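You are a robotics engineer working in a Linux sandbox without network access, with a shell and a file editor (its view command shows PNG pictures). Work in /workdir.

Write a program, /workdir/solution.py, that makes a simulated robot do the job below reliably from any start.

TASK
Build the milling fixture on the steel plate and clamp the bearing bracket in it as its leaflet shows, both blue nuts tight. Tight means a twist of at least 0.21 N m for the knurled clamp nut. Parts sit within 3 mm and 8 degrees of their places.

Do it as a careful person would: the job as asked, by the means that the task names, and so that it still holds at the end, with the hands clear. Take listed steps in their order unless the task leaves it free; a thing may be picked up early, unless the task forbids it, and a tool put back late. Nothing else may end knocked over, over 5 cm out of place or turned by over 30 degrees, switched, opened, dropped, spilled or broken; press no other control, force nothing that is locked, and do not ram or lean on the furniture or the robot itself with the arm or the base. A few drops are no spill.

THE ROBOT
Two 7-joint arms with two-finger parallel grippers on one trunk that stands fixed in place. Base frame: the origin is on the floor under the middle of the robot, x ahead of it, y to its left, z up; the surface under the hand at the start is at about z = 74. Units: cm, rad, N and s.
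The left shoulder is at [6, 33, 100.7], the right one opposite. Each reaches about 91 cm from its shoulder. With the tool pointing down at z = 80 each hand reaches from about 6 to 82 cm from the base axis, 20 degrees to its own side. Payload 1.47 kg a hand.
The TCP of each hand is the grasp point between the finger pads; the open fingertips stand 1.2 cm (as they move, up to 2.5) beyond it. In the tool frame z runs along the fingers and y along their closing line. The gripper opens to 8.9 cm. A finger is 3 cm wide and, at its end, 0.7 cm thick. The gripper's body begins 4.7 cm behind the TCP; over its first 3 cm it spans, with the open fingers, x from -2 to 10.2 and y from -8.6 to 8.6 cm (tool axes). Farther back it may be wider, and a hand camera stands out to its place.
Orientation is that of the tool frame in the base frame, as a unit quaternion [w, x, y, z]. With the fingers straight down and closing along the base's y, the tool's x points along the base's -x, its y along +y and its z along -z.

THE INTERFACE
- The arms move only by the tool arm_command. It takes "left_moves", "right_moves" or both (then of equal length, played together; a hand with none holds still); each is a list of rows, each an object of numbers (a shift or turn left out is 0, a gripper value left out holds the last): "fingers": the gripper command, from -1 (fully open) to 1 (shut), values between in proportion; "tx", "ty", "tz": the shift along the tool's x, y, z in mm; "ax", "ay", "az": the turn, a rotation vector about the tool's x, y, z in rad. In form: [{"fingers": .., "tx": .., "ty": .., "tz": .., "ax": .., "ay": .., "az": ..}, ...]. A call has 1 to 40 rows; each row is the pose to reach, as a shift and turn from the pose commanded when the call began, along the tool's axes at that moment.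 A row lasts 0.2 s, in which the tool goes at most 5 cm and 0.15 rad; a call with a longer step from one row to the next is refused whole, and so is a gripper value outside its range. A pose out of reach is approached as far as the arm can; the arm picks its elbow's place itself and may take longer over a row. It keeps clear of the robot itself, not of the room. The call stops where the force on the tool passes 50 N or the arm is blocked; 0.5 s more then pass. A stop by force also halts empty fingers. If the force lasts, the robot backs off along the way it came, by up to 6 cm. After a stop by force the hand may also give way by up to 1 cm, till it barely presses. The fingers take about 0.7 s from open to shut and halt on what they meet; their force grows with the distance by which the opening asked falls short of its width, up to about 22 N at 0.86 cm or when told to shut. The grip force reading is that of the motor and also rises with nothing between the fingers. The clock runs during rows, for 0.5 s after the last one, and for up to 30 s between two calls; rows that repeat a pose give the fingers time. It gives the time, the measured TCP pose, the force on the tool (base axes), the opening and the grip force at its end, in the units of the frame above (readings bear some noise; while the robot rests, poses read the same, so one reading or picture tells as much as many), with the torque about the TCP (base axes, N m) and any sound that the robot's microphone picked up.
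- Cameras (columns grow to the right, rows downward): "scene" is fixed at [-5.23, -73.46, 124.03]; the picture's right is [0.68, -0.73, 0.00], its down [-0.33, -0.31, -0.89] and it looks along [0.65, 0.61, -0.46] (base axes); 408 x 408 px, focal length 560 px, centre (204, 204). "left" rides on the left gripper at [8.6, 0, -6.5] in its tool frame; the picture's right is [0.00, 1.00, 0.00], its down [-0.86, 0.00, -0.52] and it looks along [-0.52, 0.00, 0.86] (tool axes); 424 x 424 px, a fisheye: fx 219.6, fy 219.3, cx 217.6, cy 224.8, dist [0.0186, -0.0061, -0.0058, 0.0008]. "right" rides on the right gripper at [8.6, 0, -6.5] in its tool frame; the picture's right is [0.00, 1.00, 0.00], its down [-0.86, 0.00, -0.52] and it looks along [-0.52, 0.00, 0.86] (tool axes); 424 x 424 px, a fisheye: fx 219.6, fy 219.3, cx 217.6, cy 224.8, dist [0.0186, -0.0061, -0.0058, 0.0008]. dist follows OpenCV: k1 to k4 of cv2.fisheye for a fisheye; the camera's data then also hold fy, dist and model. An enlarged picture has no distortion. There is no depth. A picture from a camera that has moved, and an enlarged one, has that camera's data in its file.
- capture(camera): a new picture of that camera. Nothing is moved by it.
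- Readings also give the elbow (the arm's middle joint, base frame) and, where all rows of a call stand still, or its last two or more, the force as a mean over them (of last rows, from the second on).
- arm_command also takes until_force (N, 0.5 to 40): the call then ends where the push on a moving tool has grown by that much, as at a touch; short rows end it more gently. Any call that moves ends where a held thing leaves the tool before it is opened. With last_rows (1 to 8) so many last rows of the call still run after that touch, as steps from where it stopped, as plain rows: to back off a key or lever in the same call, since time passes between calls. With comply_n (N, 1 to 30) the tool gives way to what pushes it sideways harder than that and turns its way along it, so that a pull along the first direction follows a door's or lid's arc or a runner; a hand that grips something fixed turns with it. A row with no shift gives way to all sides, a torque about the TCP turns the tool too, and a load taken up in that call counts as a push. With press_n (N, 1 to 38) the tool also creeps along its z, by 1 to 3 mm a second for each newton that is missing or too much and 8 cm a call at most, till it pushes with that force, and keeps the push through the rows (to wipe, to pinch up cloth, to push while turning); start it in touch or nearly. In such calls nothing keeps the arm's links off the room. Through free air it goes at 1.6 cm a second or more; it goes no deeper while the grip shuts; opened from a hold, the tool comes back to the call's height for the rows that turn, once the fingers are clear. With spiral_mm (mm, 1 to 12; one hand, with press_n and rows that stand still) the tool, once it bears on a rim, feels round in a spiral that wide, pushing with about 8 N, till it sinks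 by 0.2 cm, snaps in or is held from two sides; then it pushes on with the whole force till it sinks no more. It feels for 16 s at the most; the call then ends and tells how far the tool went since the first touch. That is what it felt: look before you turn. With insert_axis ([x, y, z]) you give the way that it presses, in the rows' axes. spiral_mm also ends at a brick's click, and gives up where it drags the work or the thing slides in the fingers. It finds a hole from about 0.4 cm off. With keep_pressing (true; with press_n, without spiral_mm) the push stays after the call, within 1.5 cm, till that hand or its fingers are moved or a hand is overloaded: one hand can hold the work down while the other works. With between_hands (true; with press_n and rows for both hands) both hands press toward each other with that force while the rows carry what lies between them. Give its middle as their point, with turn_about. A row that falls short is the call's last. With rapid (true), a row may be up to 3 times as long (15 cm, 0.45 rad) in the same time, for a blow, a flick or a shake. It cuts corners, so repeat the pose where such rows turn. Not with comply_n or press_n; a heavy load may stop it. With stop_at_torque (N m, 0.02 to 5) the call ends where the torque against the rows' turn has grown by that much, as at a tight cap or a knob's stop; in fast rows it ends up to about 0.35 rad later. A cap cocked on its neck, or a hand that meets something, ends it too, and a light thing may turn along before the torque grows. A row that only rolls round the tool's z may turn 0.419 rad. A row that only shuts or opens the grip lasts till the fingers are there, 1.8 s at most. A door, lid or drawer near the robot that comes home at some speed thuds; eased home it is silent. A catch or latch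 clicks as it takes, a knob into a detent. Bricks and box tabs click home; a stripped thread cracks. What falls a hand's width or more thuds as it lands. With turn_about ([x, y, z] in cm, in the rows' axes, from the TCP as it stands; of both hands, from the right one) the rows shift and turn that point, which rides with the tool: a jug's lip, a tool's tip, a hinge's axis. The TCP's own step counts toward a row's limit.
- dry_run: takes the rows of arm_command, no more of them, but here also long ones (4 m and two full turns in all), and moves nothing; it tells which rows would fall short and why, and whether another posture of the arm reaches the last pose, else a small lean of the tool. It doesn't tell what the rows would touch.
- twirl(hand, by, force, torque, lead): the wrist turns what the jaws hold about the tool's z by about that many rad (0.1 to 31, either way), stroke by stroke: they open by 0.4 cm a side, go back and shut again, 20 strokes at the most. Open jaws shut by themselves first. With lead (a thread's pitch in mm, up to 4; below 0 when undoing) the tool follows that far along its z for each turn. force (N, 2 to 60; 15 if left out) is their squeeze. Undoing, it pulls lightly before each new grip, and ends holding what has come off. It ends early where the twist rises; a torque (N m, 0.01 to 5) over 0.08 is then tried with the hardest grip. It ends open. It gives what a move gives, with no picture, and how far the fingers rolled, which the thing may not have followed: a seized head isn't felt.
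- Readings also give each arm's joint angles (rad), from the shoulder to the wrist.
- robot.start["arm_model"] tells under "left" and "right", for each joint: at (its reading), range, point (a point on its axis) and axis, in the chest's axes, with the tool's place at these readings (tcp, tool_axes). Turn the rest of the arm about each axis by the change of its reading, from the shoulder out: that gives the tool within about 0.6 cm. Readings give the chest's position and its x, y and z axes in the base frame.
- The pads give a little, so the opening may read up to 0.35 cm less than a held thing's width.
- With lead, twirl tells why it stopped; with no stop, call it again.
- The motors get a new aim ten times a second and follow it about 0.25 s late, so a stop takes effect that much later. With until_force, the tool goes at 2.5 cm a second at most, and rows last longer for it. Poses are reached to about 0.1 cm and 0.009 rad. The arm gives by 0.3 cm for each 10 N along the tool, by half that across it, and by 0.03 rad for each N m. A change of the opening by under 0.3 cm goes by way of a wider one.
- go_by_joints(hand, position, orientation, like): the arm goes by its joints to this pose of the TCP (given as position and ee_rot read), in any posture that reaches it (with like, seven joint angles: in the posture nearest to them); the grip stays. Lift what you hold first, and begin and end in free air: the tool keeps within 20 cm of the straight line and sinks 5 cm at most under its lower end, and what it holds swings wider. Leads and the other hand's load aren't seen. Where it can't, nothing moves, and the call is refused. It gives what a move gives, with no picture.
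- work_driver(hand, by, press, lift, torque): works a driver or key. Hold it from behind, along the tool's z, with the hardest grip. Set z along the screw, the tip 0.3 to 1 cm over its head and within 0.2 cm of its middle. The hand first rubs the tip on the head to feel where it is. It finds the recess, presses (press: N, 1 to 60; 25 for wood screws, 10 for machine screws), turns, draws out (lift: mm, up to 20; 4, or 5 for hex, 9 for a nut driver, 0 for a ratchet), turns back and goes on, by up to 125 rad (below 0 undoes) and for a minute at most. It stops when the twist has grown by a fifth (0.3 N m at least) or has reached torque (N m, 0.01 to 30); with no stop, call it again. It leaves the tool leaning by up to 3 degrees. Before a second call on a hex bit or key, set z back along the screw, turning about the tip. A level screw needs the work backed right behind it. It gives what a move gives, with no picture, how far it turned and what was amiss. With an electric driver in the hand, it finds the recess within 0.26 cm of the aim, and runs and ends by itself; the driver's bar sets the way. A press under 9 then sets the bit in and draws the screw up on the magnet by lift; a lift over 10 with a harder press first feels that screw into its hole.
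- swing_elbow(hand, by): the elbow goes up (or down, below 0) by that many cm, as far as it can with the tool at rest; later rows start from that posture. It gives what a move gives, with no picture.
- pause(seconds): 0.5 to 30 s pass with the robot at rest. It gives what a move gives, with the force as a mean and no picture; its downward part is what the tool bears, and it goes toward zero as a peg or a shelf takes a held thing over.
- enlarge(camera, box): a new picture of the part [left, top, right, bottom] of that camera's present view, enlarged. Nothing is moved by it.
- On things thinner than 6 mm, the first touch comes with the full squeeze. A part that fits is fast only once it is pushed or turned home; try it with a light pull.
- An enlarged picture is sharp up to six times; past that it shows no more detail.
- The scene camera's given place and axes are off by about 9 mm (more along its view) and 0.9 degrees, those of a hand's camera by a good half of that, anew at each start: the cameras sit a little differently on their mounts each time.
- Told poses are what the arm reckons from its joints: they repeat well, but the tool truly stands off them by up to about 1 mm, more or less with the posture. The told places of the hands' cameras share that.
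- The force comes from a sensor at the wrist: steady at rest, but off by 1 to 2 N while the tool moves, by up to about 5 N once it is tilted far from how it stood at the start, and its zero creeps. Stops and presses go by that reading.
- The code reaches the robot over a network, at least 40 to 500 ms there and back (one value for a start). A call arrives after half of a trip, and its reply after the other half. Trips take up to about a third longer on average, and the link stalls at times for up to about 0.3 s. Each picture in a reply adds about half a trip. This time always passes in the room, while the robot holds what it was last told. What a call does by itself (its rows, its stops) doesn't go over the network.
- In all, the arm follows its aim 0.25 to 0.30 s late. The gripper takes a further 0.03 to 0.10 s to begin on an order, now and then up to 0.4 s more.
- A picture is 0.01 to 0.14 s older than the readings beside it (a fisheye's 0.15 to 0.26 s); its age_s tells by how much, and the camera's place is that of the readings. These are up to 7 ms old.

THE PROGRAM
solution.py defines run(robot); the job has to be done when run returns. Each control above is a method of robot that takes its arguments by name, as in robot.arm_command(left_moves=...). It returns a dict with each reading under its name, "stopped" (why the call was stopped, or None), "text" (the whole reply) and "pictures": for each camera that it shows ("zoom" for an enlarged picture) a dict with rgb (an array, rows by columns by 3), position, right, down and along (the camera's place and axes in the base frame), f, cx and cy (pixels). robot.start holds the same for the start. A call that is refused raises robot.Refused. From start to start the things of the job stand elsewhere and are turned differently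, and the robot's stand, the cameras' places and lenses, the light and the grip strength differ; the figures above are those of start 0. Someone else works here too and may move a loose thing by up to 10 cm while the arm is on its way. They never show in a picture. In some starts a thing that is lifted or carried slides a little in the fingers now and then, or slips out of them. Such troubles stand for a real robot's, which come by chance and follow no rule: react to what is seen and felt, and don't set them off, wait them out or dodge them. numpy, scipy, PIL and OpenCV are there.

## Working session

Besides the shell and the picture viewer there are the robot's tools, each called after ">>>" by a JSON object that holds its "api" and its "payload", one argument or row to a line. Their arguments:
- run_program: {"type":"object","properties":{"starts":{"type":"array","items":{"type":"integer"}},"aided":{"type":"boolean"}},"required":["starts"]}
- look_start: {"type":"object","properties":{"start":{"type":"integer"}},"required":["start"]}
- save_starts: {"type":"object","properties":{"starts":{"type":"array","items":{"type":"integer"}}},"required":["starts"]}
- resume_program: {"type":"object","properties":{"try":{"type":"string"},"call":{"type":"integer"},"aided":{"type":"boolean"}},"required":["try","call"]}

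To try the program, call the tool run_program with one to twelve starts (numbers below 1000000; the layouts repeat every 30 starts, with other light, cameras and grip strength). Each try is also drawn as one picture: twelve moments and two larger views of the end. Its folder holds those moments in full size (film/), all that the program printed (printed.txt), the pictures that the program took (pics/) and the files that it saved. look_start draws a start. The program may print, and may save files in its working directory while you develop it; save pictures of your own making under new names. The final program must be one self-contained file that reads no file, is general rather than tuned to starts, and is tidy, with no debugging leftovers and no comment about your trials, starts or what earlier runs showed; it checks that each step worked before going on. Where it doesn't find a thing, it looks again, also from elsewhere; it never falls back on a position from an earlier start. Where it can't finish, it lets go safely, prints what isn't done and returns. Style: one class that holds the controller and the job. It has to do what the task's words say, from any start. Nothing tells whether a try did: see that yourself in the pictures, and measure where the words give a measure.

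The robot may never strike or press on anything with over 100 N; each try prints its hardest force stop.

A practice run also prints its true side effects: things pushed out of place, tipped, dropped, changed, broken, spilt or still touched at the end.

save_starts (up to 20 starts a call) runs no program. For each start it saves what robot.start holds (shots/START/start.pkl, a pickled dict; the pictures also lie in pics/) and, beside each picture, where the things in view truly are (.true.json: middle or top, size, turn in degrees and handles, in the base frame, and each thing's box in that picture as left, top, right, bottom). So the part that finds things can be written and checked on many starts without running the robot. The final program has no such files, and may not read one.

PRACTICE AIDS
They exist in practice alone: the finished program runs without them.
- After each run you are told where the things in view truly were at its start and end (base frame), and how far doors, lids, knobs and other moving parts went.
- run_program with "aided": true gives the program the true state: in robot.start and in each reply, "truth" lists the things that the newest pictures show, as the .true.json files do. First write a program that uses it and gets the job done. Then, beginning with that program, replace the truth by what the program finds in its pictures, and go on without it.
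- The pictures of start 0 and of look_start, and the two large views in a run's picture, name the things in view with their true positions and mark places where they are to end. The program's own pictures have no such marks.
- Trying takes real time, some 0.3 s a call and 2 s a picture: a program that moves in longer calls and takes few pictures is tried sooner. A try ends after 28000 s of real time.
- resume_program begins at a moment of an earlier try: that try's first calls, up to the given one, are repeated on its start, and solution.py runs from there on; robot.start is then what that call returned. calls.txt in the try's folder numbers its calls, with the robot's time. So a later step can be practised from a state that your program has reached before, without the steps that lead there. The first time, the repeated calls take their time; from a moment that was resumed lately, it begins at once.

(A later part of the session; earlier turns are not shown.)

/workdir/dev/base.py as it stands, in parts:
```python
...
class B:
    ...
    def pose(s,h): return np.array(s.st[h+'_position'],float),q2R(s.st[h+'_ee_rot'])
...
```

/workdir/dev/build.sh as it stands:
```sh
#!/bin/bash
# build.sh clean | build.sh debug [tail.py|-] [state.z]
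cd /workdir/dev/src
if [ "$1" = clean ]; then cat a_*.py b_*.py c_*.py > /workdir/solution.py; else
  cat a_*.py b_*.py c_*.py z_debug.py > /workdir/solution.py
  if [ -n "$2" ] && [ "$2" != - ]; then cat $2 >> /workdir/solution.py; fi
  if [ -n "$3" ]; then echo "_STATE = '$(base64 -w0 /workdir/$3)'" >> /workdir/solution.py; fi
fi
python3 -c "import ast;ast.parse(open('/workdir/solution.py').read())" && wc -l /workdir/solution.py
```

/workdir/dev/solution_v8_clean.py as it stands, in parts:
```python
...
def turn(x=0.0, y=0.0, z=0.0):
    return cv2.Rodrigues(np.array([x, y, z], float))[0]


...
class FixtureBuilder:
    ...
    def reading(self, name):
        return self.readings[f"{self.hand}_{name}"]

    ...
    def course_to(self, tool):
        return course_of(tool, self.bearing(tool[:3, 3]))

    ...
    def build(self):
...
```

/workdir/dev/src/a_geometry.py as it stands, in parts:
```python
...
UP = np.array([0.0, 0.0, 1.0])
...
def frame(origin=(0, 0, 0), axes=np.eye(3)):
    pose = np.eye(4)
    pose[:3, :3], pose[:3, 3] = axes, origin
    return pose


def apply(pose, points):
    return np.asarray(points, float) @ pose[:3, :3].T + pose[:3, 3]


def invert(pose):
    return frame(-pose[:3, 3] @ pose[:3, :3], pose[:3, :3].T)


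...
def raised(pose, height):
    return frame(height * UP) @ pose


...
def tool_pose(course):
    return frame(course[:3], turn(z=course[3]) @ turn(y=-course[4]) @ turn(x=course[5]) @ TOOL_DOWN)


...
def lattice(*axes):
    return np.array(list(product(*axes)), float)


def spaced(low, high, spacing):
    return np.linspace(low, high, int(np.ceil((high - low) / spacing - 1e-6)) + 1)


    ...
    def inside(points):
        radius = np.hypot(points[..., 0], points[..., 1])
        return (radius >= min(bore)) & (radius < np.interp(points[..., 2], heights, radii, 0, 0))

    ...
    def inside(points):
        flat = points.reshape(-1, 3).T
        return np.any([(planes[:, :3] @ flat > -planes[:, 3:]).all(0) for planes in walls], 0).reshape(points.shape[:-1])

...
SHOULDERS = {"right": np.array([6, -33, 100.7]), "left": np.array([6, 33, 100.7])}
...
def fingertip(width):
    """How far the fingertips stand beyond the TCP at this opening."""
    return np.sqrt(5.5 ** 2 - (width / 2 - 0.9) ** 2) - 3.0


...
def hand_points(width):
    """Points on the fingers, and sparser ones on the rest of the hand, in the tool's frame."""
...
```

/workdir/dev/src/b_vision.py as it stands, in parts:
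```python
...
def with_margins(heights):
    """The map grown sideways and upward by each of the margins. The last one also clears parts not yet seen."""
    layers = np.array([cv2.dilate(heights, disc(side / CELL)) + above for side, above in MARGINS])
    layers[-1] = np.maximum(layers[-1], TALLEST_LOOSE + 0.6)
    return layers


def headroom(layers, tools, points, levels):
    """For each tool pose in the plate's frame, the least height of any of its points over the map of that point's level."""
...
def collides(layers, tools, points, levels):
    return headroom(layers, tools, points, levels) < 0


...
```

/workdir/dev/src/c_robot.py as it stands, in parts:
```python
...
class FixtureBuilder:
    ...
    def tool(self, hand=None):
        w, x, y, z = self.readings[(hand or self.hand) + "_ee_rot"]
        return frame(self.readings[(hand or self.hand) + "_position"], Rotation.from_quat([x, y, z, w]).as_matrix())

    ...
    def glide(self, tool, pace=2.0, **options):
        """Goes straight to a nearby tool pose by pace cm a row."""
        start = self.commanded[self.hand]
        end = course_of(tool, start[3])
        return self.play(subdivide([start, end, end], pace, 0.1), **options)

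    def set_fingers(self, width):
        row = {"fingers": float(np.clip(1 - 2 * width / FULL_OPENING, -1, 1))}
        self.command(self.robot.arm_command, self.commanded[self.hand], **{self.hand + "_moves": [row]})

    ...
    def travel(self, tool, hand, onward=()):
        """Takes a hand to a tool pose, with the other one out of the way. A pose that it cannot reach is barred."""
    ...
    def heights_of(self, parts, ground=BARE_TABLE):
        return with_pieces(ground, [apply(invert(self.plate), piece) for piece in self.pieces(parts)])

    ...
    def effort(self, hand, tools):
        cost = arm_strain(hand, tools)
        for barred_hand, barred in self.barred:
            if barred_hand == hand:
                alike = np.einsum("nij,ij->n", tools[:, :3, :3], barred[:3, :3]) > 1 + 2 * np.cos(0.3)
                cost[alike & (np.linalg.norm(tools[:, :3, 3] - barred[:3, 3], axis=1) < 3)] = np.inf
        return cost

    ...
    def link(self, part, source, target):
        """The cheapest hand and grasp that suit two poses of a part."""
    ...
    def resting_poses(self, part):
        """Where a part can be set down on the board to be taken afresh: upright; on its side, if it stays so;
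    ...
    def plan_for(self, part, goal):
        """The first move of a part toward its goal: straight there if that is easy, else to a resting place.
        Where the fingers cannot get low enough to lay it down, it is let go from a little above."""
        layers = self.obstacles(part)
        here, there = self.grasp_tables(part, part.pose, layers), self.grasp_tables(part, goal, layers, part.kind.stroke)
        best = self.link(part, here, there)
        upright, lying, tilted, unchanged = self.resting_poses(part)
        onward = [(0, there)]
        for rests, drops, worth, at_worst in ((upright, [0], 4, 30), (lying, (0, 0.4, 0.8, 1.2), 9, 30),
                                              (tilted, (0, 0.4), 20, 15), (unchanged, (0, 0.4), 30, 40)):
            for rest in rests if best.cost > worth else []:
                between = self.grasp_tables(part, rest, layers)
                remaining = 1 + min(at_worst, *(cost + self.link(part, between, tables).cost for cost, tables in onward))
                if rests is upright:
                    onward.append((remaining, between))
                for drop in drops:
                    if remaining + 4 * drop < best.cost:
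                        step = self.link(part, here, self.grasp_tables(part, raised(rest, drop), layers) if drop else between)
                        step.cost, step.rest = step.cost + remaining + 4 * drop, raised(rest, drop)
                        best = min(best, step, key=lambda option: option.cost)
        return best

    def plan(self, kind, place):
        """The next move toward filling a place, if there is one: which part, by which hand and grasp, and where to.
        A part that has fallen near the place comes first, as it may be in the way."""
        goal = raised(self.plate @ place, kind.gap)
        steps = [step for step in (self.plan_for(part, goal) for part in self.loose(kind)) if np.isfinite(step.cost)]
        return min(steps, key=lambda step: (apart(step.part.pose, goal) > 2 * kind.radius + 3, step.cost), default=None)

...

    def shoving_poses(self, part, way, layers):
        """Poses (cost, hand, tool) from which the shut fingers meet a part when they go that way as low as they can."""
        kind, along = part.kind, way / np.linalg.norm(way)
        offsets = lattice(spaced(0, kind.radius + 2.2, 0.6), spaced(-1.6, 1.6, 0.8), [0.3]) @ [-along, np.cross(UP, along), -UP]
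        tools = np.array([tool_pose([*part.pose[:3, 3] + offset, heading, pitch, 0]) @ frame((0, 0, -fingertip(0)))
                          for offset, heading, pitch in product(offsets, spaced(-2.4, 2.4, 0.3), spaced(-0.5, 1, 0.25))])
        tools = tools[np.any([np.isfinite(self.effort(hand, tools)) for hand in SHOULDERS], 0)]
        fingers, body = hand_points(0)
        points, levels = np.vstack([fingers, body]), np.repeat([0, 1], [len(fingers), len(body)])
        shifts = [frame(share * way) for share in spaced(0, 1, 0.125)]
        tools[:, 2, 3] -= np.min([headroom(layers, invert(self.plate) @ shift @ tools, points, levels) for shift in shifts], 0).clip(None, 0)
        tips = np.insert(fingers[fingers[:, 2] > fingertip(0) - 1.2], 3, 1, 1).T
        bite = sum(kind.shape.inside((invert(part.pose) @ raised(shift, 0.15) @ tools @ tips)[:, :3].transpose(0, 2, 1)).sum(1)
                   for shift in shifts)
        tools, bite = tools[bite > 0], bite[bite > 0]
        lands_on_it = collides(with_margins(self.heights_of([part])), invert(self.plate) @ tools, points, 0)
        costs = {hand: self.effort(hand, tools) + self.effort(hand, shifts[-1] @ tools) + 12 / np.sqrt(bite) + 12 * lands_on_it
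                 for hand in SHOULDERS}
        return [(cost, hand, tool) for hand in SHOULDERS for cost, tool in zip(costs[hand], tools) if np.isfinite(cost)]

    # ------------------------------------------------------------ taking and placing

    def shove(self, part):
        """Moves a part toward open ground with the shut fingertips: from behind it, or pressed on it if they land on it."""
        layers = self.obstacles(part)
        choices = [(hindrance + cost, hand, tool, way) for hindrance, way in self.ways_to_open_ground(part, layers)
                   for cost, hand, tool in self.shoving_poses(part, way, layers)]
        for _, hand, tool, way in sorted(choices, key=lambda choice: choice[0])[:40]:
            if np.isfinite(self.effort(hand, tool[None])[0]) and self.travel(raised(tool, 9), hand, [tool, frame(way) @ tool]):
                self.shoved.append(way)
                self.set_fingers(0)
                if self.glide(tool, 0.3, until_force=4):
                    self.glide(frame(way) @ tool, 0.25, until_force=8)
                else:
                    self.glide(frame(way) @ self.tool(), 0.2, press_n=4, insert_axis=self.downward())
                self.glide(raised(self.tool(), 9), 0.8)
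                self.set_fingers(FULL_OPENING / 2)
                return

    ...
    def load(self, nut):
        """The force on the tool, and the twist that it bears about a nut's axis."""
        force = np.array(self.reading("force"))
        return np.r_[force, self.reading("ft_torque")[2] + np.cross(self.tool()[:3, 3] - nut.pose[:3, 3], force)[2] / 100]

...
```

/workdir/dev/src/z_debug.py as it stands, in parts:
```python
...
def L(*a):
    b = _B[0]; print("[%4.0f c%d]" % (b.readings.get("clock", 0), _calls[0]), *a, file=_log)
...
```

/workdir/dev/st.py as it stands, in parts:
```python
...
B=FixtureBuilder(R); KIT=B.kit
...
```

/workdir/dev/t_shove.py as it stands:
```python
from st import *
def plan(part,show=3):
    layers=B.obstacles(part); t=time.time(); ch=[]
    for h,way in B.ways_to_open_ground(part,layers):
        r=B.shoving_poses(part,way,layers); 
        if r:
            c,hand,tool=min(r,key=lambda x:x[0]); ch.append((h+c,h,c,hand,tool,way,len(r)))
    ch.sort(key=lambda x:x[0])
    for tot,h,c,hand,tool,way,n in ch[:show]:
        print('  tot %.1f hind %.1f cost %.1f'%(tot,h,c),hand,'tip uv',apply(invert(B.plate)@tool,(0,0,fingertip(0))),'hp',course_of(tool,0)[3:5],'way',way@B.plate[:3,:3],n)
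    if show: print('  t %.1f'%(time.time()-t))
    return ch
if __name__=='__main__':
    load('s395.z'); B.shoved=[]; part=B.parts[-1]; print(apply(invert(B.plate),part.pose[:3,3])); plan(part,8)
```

```bash
cd /workdir; python3 - <<'E'
p='dev/src/c_robot.py'; s=open(p).read()
old=s[s.index("    def shoving_poses"):s.index("    # ------------------------------------------------------------ taking and placing")]
new='''    def shoving_poses(self, part, way, layers):
        """Poses (cost, hand, tool) from which the shut fingers meet a part when they go that way as low as they can."""
        kind, along = part.kind, way / np.linalg.norm(way)
        behind = lattice(spaced(0, kind.radius + 2.2, 0.6), spaced(-1.6, 1.6, 0.8), [0.3])
        spots = part.pose[:3, 3] + behind @ [-along, np.cross(UP, along), -UP]
        leans = [tool_pose([0, 0, 0, heading, pitch, 0]) @ frame((0, 0, -fingertip(0)))
                 for heading, pitch in lattice(spaced(-2.4, 2.4, 0.3), spaced(-0.5, 1, 0.25))]
        tools = np.vstack([frame(spot) @ leans for spot in spots])
        tools = tools[np.any([np.isfinite(self.effort(hand, tools)) for hand in SHOULDERS], 0)]
        fingers, body = hand_points(0)
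        points, levels = np.vstack([fingers, body]), np.repeat([0, 1], [len(fingers), len(body)])
        shifts = [frame(share * way) for share in spaced(0, 1, 0.125)]
        gaps = [headroom(layers, invert(self.plate) @ shift @ tools, points, levels) for shift in shifts]
        tools[:, 2, 3] -= np.min(gaps, 0).clip(None, 0)
        tips = fingers[fingers[:, 2] > fingertip(0) - 1.2] @ tools[:, :3, :3].transpose(0, 2, 1) + tools[:, None, :3, 3]
        bite = sum(kind.shape.inside(apply(invert(part.pose) @ raised(shift, 0.15), tips)).sum(1) for shift in shifts)
        tools, bite = tools[bite > 0], bite[bite > 0]
        lands_on_it = collides(with_margins(self.heights_of([part])), invert(self.plate) @ tools, points, 0)
        doubt = 12 / np.sqrt(bite) + 12 * lands_on_it
        costs = {hand: doubt + self.effort(hand, tools) + self.effort(hand, shifts[-1] @ tools) for hand in SHOULDERS}
        return [(cost, hand, tool) for hand in SHOULDERS for cost, tool in zip(costs[hand], tools) if np.isfinite(cost)]

'''
s=s.replace(old,new)
s=s.replace('''            if np.isfinite(self.effort(hand, tool[None])[0]) and self.travel(raised(tool, 9), hand, [tool, frame(way) @ tool]):
                self.shoved.append(way)
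                self.set_fingers(0)
                if self.glide(tool, 0.3, until_force=4):
                    self.glide(frame(way) @ tool, 0.25, until_force=8)
''','''            end = frame(way) @ tool
            if np.isfinite(self.effort(hand, tool[None])[0]) and self.travel(raised(tool, 9), hand, [tool, end]):
                self.shoved.append(way)
                self.set_fingers(0)
                if self.glide(tool, 0.3, until_force=4):
                    self.glide(end, 0.25, until_force=8)
''')
open(p,'w').write(s)
E
awk 'length>128{print FILENAME": "FNR": "length}' dev/src/[abc]_*.py; cd dev; python3 t_shove.py; cat src/x_drop.py; grep -n "def apply" -A4 src/a_geometry.py; grep -n "def inside" -A8 src/*.py
```

```text
[-6.51 -2.3   1.35]
  tot 16.3 hind 11.4 cost 4.9 left tip uv [-3.86 -2.93  2.42] hp [ 0. -0.] way [-4.62 -1.91  0.  ] 275
  tot 21.5 hind 19.1 cost 2.4 left tip uv [-2.65 -3.1   2.3 ] hp [0.   0.25] way [-5.  0.  0.] 902
  tot 22.1 hind 19.8 cost 2.2 left tip uv [-9.66 -2.72  1.05] hp [0.  0.5] way [ 4.62 -1.91  0.  ] 621
  tot 23.6 hind 9.4 cost 14.2 left tip uv [-7.99 -2.91  1.05] hp [-0.3  0.5] way [ 1.91 -4.62  0.  ] 55
  tot 24.6 hind 9.0 cost 15.6 left tip uv [-5.77 -2.61  2.08] hp [-0.9   0.75] way [-1.91 -4.62  0.  ] 54
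  tot 25.0 hind 11.7 cost 13.3 left tip uv [-7.64 -3.43  1.05] hp [ 0. -0.] way [ 3.54 -3.54  0.  ] 249
  tot 25.4 hind 9.8 cost 15.6 left tip uv [-5.94 -2.86  2.42] hp [-1.8 -0. ] way [-3.54 -3.54  0.  ] 116
  tot 26.2 hind 8.9 cost 17.3 right tip uv [-8.11 -2.3   1.2 ] hp [-0.3  1. ] way [-0. -5.  0.] 20
  t 14.7

# stress test: let parts fall over the plate on purpose, no tightening
_rng = np.random.default_rng(); _dropped = set(); _insert = FixtureBuilder.insert; _persist = FixtureBuilder.persist
_P = {"rest pad": .0, "locating pin": .2, "heel post": .1, "bearing bracket": .5, "clamping strap": .7, "thick washer": .9, "clamp nut": .9}
def _drop_insert(self, place):
    part = self.held; key = (part.kind.name, tuple(place[:2, 3]))
    if key not in _dropped:
        _dropped.add(key)
        if _rng.random() < _P[part.kind.name]:
            off = _rng.uniform(-1, 1, 2) * _rng.choice([.6, 2.5, 4, 4]); h = _rng.uniform(8, 11)
            self.carry(self.plate @ frame((*off, h - place[2, 3])) @ place, 0)
            L("!! DROP", short(part.kind), "uv", place[:2, 3] + off, "h %.1f" % h)
            self.set_fingers(part.width + 1.0); self.set_fingers(0)
    return _insert(self, place)
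FixtureBuilder.insert = _drop_insert
FixtureBuilder.persist = lambda self, tries, *a: _persist(self, min(tries, 9), *a)
FixtureBuilder.tighten = lambda self, nut: None
_take = FixtureBuilder.take_stock
def _take2(self, views, kinds, *a, **k):
    if len(kinds) == 1:
        ts = [t for t in _truth.get("now", []) if t["name"].split()[-1] == kinds[0].name.split()[-1]]
        L("  TRUE", [(np.round(apply(invert(self.plate), t["centre"]), 1).tolist(), int(t["tilt"])) for t in ts])
    return _take(self, views, kinds, *a, **k)
FixtureBuilder.take_stock = _take2
35:def apply(pose, points):
36-    return np.asarray(points, float) @ pose[:3, :3].T + pose[:3, 3]
37-
38-
39-def invert(pose):
src/a_geometry.py:124:    def inside(points):
src/a_geometry.py-125-        radius = np.hypot(points[..., 0], points[..., 1])
src/a_geometry.py-126-        return (radius >= min(bore)) & (radius < np.interp(points[..., 2], heights, radii, 0, 0))
src/a_geometry.py-127-
src/a_geometry.py-128-    return Record(edges=np.vstack(rings + bores), flanks=np.vstack(flanks), inside=inside,
src/a_geometry.py-129-                  pieces=[np.vstack(pair)[:, :3] for pair in zip(rings, rings[1:])])
src/a_geometry.py-130-
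src/a_geometry.py-131-
src/a_geometry.py-132-def blocks(prisms, holes, spacing=0.2):
--
src/a_geometry.py:144:    def inside(points):
src/a_geometry.py-145-        flat = points.reshape(-1, 3).T
src/a_geometry.py-146-        return np.any([(planes[:, :3] @ flat > -planes[:, 3:]).all(0) for planes in walls], 0).reshape(points.shape[:-1])
src/a_geometry.py-147-
src/a_geometry.py-148-    return Record(edges=np.vstack(edges), flanks=None, inside=inside,
src/a_geometry.py-149-                  pieces=[np.array([(x, y, z) for x, z in corners for y in (-half, half)]) for corners, half in prisms])
src/a_geometry.py-150-
src/a_geometry.py-151-
src/a_geometry.py-152-def pillars(places, radius, *heights):
```

```bash
cd /workdir; cat > dev/src/x_395.py <<'E'

def _main(b):
    for h in SHOULDERS:
        b.hand = h; b.commanded[h] = b.course_to(b.tool(h))
    b.hand = "left"; b.shoved = []; b.awkward = [b.parts[-1].pose[:3, 3]]
    L("start", b.commanded, b.reading("gripper_width"), b.tool("left")[:3, 3], b.tool("right")[:3, 3])
    b.build()
E
dev/build.sh debug x_395.py dev/s395.z
```

```text
1851 /workdir/solution.py
```

>>> {"api": "resume_program", "payload": {
  "try": "023_start395",
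  "call": 481,
  "aided": true
}}

```text
start 395: the program ran to its end; ended at 1412 s after 308 calls; force stops 0; side effects: none; picture: runs/024_start395/film.png
truly, at the start (base frame, cm): rest pad middle [70.7, 36.8, 75.3], turned 55.0 degrees; rest pad middle [54.1, 39.4, 75.3], turned 132.0 degrees; rest pad middle [73.7, 40.3, 75.3], turned -19.0 degrees; locating pin middle [46.2, 20.6, 76.1], turned -31.0 degrees; locating pin middle [51.9, 15.7, 76.9], turned 7.0 degrees; heel post middle [67.3, 17.5, 77.0], turned -121.0 degrees; heel post middle [53.5, 21.1, 77.0], turned -86.0 degrees; bearing bracket middle [48.6, -2.2, 76.5], turned 163.0 degrees; clamping strap middle [64.7, -33.6, 75.1], turned -48.0 degrees; thick washer middle [60.0, -16.0, 75.9], turned -90.0 degrees; clamping strap middle [74.5, -23.7, 75.4], turned -157.0 degrees; thick washer middle [60.0, -21.5, 75.9], turned -90.0 degrees; knurled clamp nut middle [43.7, 6.0, 74.9], turned -20.0 degrees; knurled clamp nut middle [45.1, -19.0, 74.9], turned 94.0 degrees; fixture kit board middle [62.0, 2.0, 75.2], turned -90.0 degrees; fixture plate middle [67.0, 2.0, 78.3], turned -90.0 degrees
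truly, at the end (base frame, cm): rest pad middle [65.3, 5.9, 76.9], turned 75.0 degrees; rest pad middle [68.7, 5.9, 76.9], turned 97.0 degrees; rest pad middle [67.0, -2.0, 76.9], turned -161.0 degrees; locating pin middle [68.8, 0.7, 77.7], turned -41.0 degrees; locating pin middle [65.2, 3.2, 77.7], turned -68.0 degrees; heel post middle [67.0, 12.6, 77.7], turned -106.0 degrees; heel post middle [67.0, -8.6, 77.8], turned -145.0 degrees; bearing bracket middle [67.0, 2.0, 79.9], turned 90.0 degrees; clamping strap middle [67.0, -5.8, 79.8], turned -90.0 degrees; thick washer middle [67.0, 9.3, 80.7], turned -66.0 degrees; clamping strap middle [67.1, 9.7, 79.8], turned 90.0 degrees; thick washer middle [66.9, -5.4, 80.7], turned -83.0 degrees; knurled clamp nut middle [67.0, -5.4, 81.9], turned 135.0 degrees; knurled clamp nut middle [67.0, 9.4, 81.9], turned 80.0 degrees; fixed jaw middle [71.0, 59.2, 75.1], turned 92.0 degrees; sliding jaw middle [71.0, 52.8, 75.1], turned 92.0 degrees
Twist measured on the nuts (N m): 0.34, 0.35.
placed 14 cpu 94 events 1
```

```bash
cd /workdir; head -60 runs/024_start395/log.txt | cut -c1-230
```

```text
[ 869 c0] start {'right': array([ 45.02, -56.01,  99.98,  -0.53,   0.  ,   0.  ]), 'left': array([67.37,  9.25, 87.17, -1.12, -0.01,  0.01])} 3.96 [67.37  9.25 87.17] [ 45.02 -56.01  99.98]
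[ 869 c0] plan nut [7.4  0.   5.02] T0 =>   cpu54.5
[ 904 c4]      arm_command {'until_force': 4} -> [64.12  5.93 81.85] F [ 0.  -0.4  0.2] M [0.08 0.04 0.  ] w 0.0 g 22.9 | stopped in row 32 (left hand): the force on the tool changed by as muc
[ 911 c5]      arm_command {'press_n': 4, 'insert_axis': [0.0039959640363236735, -0.004003963964324322, 0.9999840001439988]} -> [62.29 10.56 81.81] F [ 0.3 -1.4  4. ] M [ 0.01 -0.05 -0.02] w 0.0 g 22.1 | None
[ 922 c7] shove nut[64.75  8.59 78.15] T60 =>   cpu15.3
[ 922 c7] !! advance nut [7.4  0.   5.02] T0 RAISED no clamp nut was found that a hand can take
[ 935 c21]    shows#0 identify nut [63.35 12.16 78.15] T60 0.68 /0.80  err [ 0.15 -0.04  0.05] trueT60
[ 935 c21]    shows#1 identify nut [62.89 11.95 78.43] T119 0.46 /0.57  err [-0.31 -0.25  0.33] trueT60
[ 935 c21]    shows#2 identify nut [63.35 12.16 78.15] T60 0.68 /0.80  err [ 0.15 -0.04  0.05] trueT60
[ 935 c21] identify nut [63.37 12.18 77.8 ] =>   cpu7.5
[ 935 c21] search nut [7.4  0.   5.02] T0 =>   cpu8.1
[ 935 c21] plan nut [7.4  0.   5.02] T0 => nut[63.35 12.16 78.15] T60 left cost 2.4 w2.9 tool [61.75 11.55 80.05 -2.52 -0.69  0.17] rest -  cpu1.7
[ 951 c25]    shows#3 reach_for nut [63.26 12.11 78.15] T60 0.81 /0.93  err [ 0.06 -0.09  0.05] trueT60
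[ 951 c25]    shows#4 reach_for nut [63.26 12.11 78.15] T60 0.81 /0.93  err [ 0.06 -0.09  0.05] trueT60
[ 951 c25]    shows#5 reach_for nut [63.26 12.11 78.15] T60 0.81 /0.93  err [ 0.06 -0.09  0.05] trueT60
[ 951 c25]    shows#6 reach_for nut [62.8  11.89 78.44] T120 0.57 /0.69  err [-0.4  -0.31  0.34] trueT60
[ 952 c27]      arm_command {'until_force': 6} -> [61.67 11.48 80.12] F [0.9 0.2 3.6] M [-0.08  0.35  0.03] w 4.0 g 0.0 | None
[ 955 c27] reach_for nut[63.26 12.11 78.15] T60 left cost 2.4 w2.9 tool [61.75 11.55 80.05 -2.52 -0.69  0.17] rest - => [61.39 11.95 83.96] T140  cpu0.4
[ 956 c28] way_out nut[63.26 12.11 78.15] T60 => [0. 0. 0.] T0  cpu0.0
[ 956 c29]      arm_command {'until_force': 12} -> [61.4  11.97 83.93] F [ 1.  -0.2  1.9] M [-0.08  0.33  0.05] w 2.88 g 27.9 | None
[ 959 c29] lift nut[63.26 12.11 78.15] T60 [61.39 11.95 83.96] T140 => True  cpu0.0
[ 959 c29] pick nut[63.26 12.11 78.15] T60 left cost 2.4 w2.9 tool [61.75 11.55 80.05 -2.52 -0.69  0.17] rest - =>  grip [-0.03  0.    2.61] axis [ 0.34  0.   -0.94] w 2.88 F [ 1.  -0.2  1.9] cpu0.4
[ 966 c31] carry [67.   -5.33 81.82] T0 1.8 1.55 => [67.   -5.33 81.82] T0 course [66.15 -5.52 86.1   0.26  0.35 -0.  ] cpu0.2
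[ 966 c32]    shows#7 check_hold nut [66.98 -5.31 83.68] T0 0.65 /0.77  err [ 0.28 -0.01  0.28] trueT0
[ 966 c32]    shows#8 check_hold nut [66.7  -5.42 83.17] T0 0.48 /0.60  err [-0.   -0.12 -0.23] trueT0
[ 966 c32]    shows#9 check_hold nut [66.73 -5.4  82.77] T1 0.33 /0.45  err [ 0.03 -0.1  -0.63] trueT0
[ 966 c32]    shows#10 check_hold nut [66.98 -5.31 83.69] T0 0.65 /0.77  err [ 0.28 -0.01  0.29] trueT0
[ 966 c32]    shows#11 check_hold nut [66.98 -5.31 83.68] T0 0.65 /0.77  err [ 0.28 -0.01  0.28] trueT0
[ 966 c32]    shows#12 check_hold nut [66.98 -5.32 83.67] T0 0.65 /0.77  err [ 0.28 -0.02  0.27] trueT0
[ 966 c32]    shows#13 check_hold nut [66.98 -5.32 84.27] T180 0.44 /0.56  err [ 0.28 -0.02  0.87] trueT0
[ 966 c32] check_hold => 0.08 grip [-0.02  0.08  2.6 ] axis [ 0.34  0.   -0.94] w 2.81 cpu0.5
[ 966 c33] plate_as_seen => [67.22  1.92 76.86] T0 shift [ 0.2  -0.14  0.05] rot [-0.01  0.02 -0.14] cpu0.3
[ 966 c33] aim [67.19 -5.48 81.88] T0 => [66.32 -5.61 84.33] T160 course [66.32 -5.61 84.33  0.25  0.35 -0.  ] cpu0.0
[ 968 c35]      arm_command {'until_force': 4} -> [66.4  -5.61 85.4 ] F [0.6 0.5 1.2] M [-0.05  0.14  0.  ] w 2.76 g 28.2 | stopped in row 5 (left hand): the force on the tool changed by as much
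[ 969 c36]      arm_command {'press_n': 4, 'insert_axis': [-0.3468648698342401, -0.0020145414719742877, 0.9379129510234593], 'stop_at_torque': 0.2} -> [66.91 -4.72 85.32] F [0.1 0.1 3.7] M [ 0.1   0.11 -0.05] w 2.76 g 27.7 | None
[ 973 c37]      arm_command {'until_force': 7} -> [66.91 -4.72 85.32] F [ 1.3 -2.5  0.7] M [-0.04  0.08 -0.07] w 2.76 g 27.9 | stopped in row 11 (left hand): the force on the tool changed by as muc
[ 976 c37] start_thread nut[67.28 -5.48 82.96] T0 => True  cpu0.0
[ 978 c40]    shows#14 shows_in_place nut [67.13 -5.66 82.65] T0 0.54 /0.66  err [ 0.13 -0.26  0.05] trueT0
[ 978 c40]    shows#15 shows_in_place nut [67.13 -5.66 82.65] T0 0.54 /0.66  err [ 0.13 -0.26  0.05] trueT0
[ 978 c40]    shows#16 shows_in_place nut [67.16 -5.69 82.82] T0 0.68 /0.80  err [ 0.16 -0.29  0.22] trueT0
[ 978 c40]    shows#17 shows_in_place nut [67.16 -5.69 83.41] T180 0.45 /0.57  err [ 0.16 -0.29  0.81] trueT0
[ 978 c40] shows_in_place nut[67.   -5.33 82.6 ] T0 => True  cpu0.2
[ 978 c40] insert [7.4  0.   5.02] T0 =>   cpu1.3
[ 978 c40] advance nut [7.4  0.   5.02] T0 => True  cpu11.6
[ 978 c40] saved state 40
[ 985 c44]    shows#18 reach_for nut [67.14  9.35 82.66] T0 0.73 /0.85  err [ 0.14 -0.05  0.06] trueT0
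[ 987 c46]      arm_command {'until_force': 6} -> [67.21  9.45 84.59] F [-0.2 -0.3 -0.4] M [ 0.03 -0.02  0.  ] w 4.0 g 0.0 | None
[ 989 c46] reach_for nut[67.14  9.35 82.66] T0 left cost 0.6 w2.9 tool [67.05  9.47 84.53  0.52 -0.    0.  ] rest - => [67.15  9.35 87.23] T180  cpu0.3
[ 989 c47] stroke_limits nut[67.14  9.35 82.66] T0 => [ 1.96 -2.62] nut [67.14  9.35 82.66] cpu0.1
[ 989 c48]      arm_command {'rapid': True} -> [67.16  9.4  84.56] F [ 0.   0.  -0.5] M [0.   0.01 0.  ] w 4.0 g 0.1 | None
[ 992 c50]      arm_command {'stop_at_torque': 0.25, 'rapid': True} -> [67.1   9.4  84.48] F [-0.7  1.2 -0.1] M [ 0.11  0.01 -0.01] w 2.76 g 28.4 | None
[ 997 c50]     load [-0.7   1.2  -0.1  -0.01] w 2.76 h -2.62
[ 998 c51]     load [ 0.3  -0.1  -0.3  -0.01] w 3.96 h -2.62
[ 998 c52] stroke_limits nut[67.14  9.36 82.57] T0 => [ 1.92 -2.66] nut [67.14  9.36 82.57] cpu0.1
[ 998 c53]      arm_command {'rapid': True} -> [67.15  9.37 84.56] F [-0.1 -0.4 -0.2] M [0.05 0.01 0.  ] w 3.96 g 0.0 | None
[1003 c55]      arm_command {'stop_at_torque': 0.25, 'rapid': True} -> [67.08  9.37 84.46] F [-3.7 -0.5 -0.1] M [ 0.05 -0.02  0.02] w 2.81 g 28.1 | None
[1007 c55]     load [-3.7  -0.5  -0.1   0.02] w 2.81 h -2.66
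[1009 c56]     load [-0.1  -0.1   0.2  -0.01] w 3.96 h -2.66
[1009 c57] stroke_limits nut[67.11  9.35 82.48] T0 => [ 1.88 -2.7 ] nut [67.11  9.35 82.48] cpu0.1
[1009 c58]      arm_command {'rapid': True} -> [67.14  9.48 84.36] F [0.6 0.3 0.1] M [-0.03  0.1   0.  ] w 3.96 g 0.0 | None
```

View /workdir/runs/024_start395/film.png

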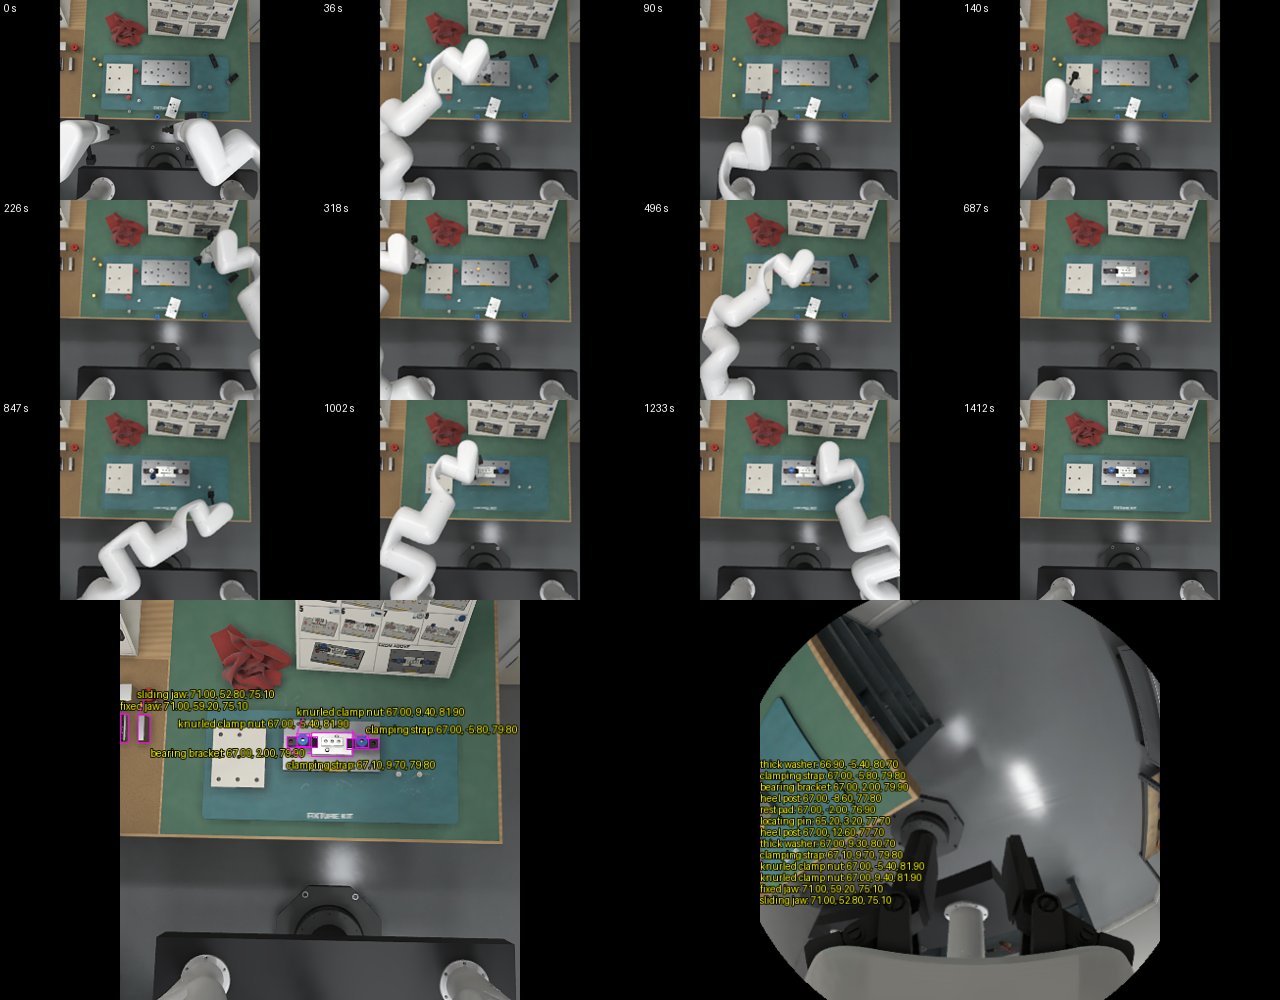

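```bash
cd /workdir; python3 - <<'E'
p='dev/src/c_robot.py'; s=open(p).read()
old='''        best = self.link(part, here, there)
        upright, lying, tilted, unchanged = self.resting_poses(part)
'''
new='''        best = self.link(part, here, there)
        if not np.isfinite(self.link(part, here, here).cost):
            return best
        upright, lying, tilted, unchanged = self.resting_poses(part)
'''
assert old in s
open(p,'w').write(s.replace(old,new))
E
cd dev; cat > t_v9.py <<'E'
from st import *
load('s395.z'); B.shoved=[]; k=KIT[-1] if 'KIT' in globals() else B.kit[-1]
t=time.time(); print(B.plan(B.parts[-1].kind,B.parts[-1].kind.places[1]), time.time()-t)
B.parts[-1].pose=frame((52,0,76.0),turn(x=np.pi)); t=time.time(); s=B.plan(B.parts[-1].kind,B.parts[-1].kind.places[1]); print(s.cost,s.hand,s.rest is None,time.time()-t)
B.parts[-1].pose=frame((52,0,76.0)); t=time.time(); s=B.plan(B.parts[-1].kind,B.parts[-1].kind.places[1]); print(s.cost,s.hand,s.rest is None,time.time()-t)
E
python3 t_v9.py; cd ..; rm -rf dev/src_v9; cp -r dev/src dev/src_v9; dev/build.sh clean; cp solution.py dev/solution_v9_clean.py; md5sum solution.py; python3 -m pyflakes solution.py 2>&1 | head; grep -nE "open\(|pickle|truth|debug|DEBUG|TODO|start [0-9]|trial" solution.py; grep -c "^class " solution.py; grep -n "^class " solution.py; python3 -c "import solution"; awk 'length>128' solution.py | wc -l; diff dev/solution_v8_clean.py solution.py | grep -c '^[<>]'
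```

```text
None 0.7536406517028809
6.917774507688541 left False 6.0620503425598145
0.7833798018995273 right True 1.364091157913208
1734 /workdir/solution.py
714201e38777b4cd7af43c79c1e0dc57  solution.py
python3.13: No module named pyflakes
1
771:class FixtureBuilder:
0
85
```

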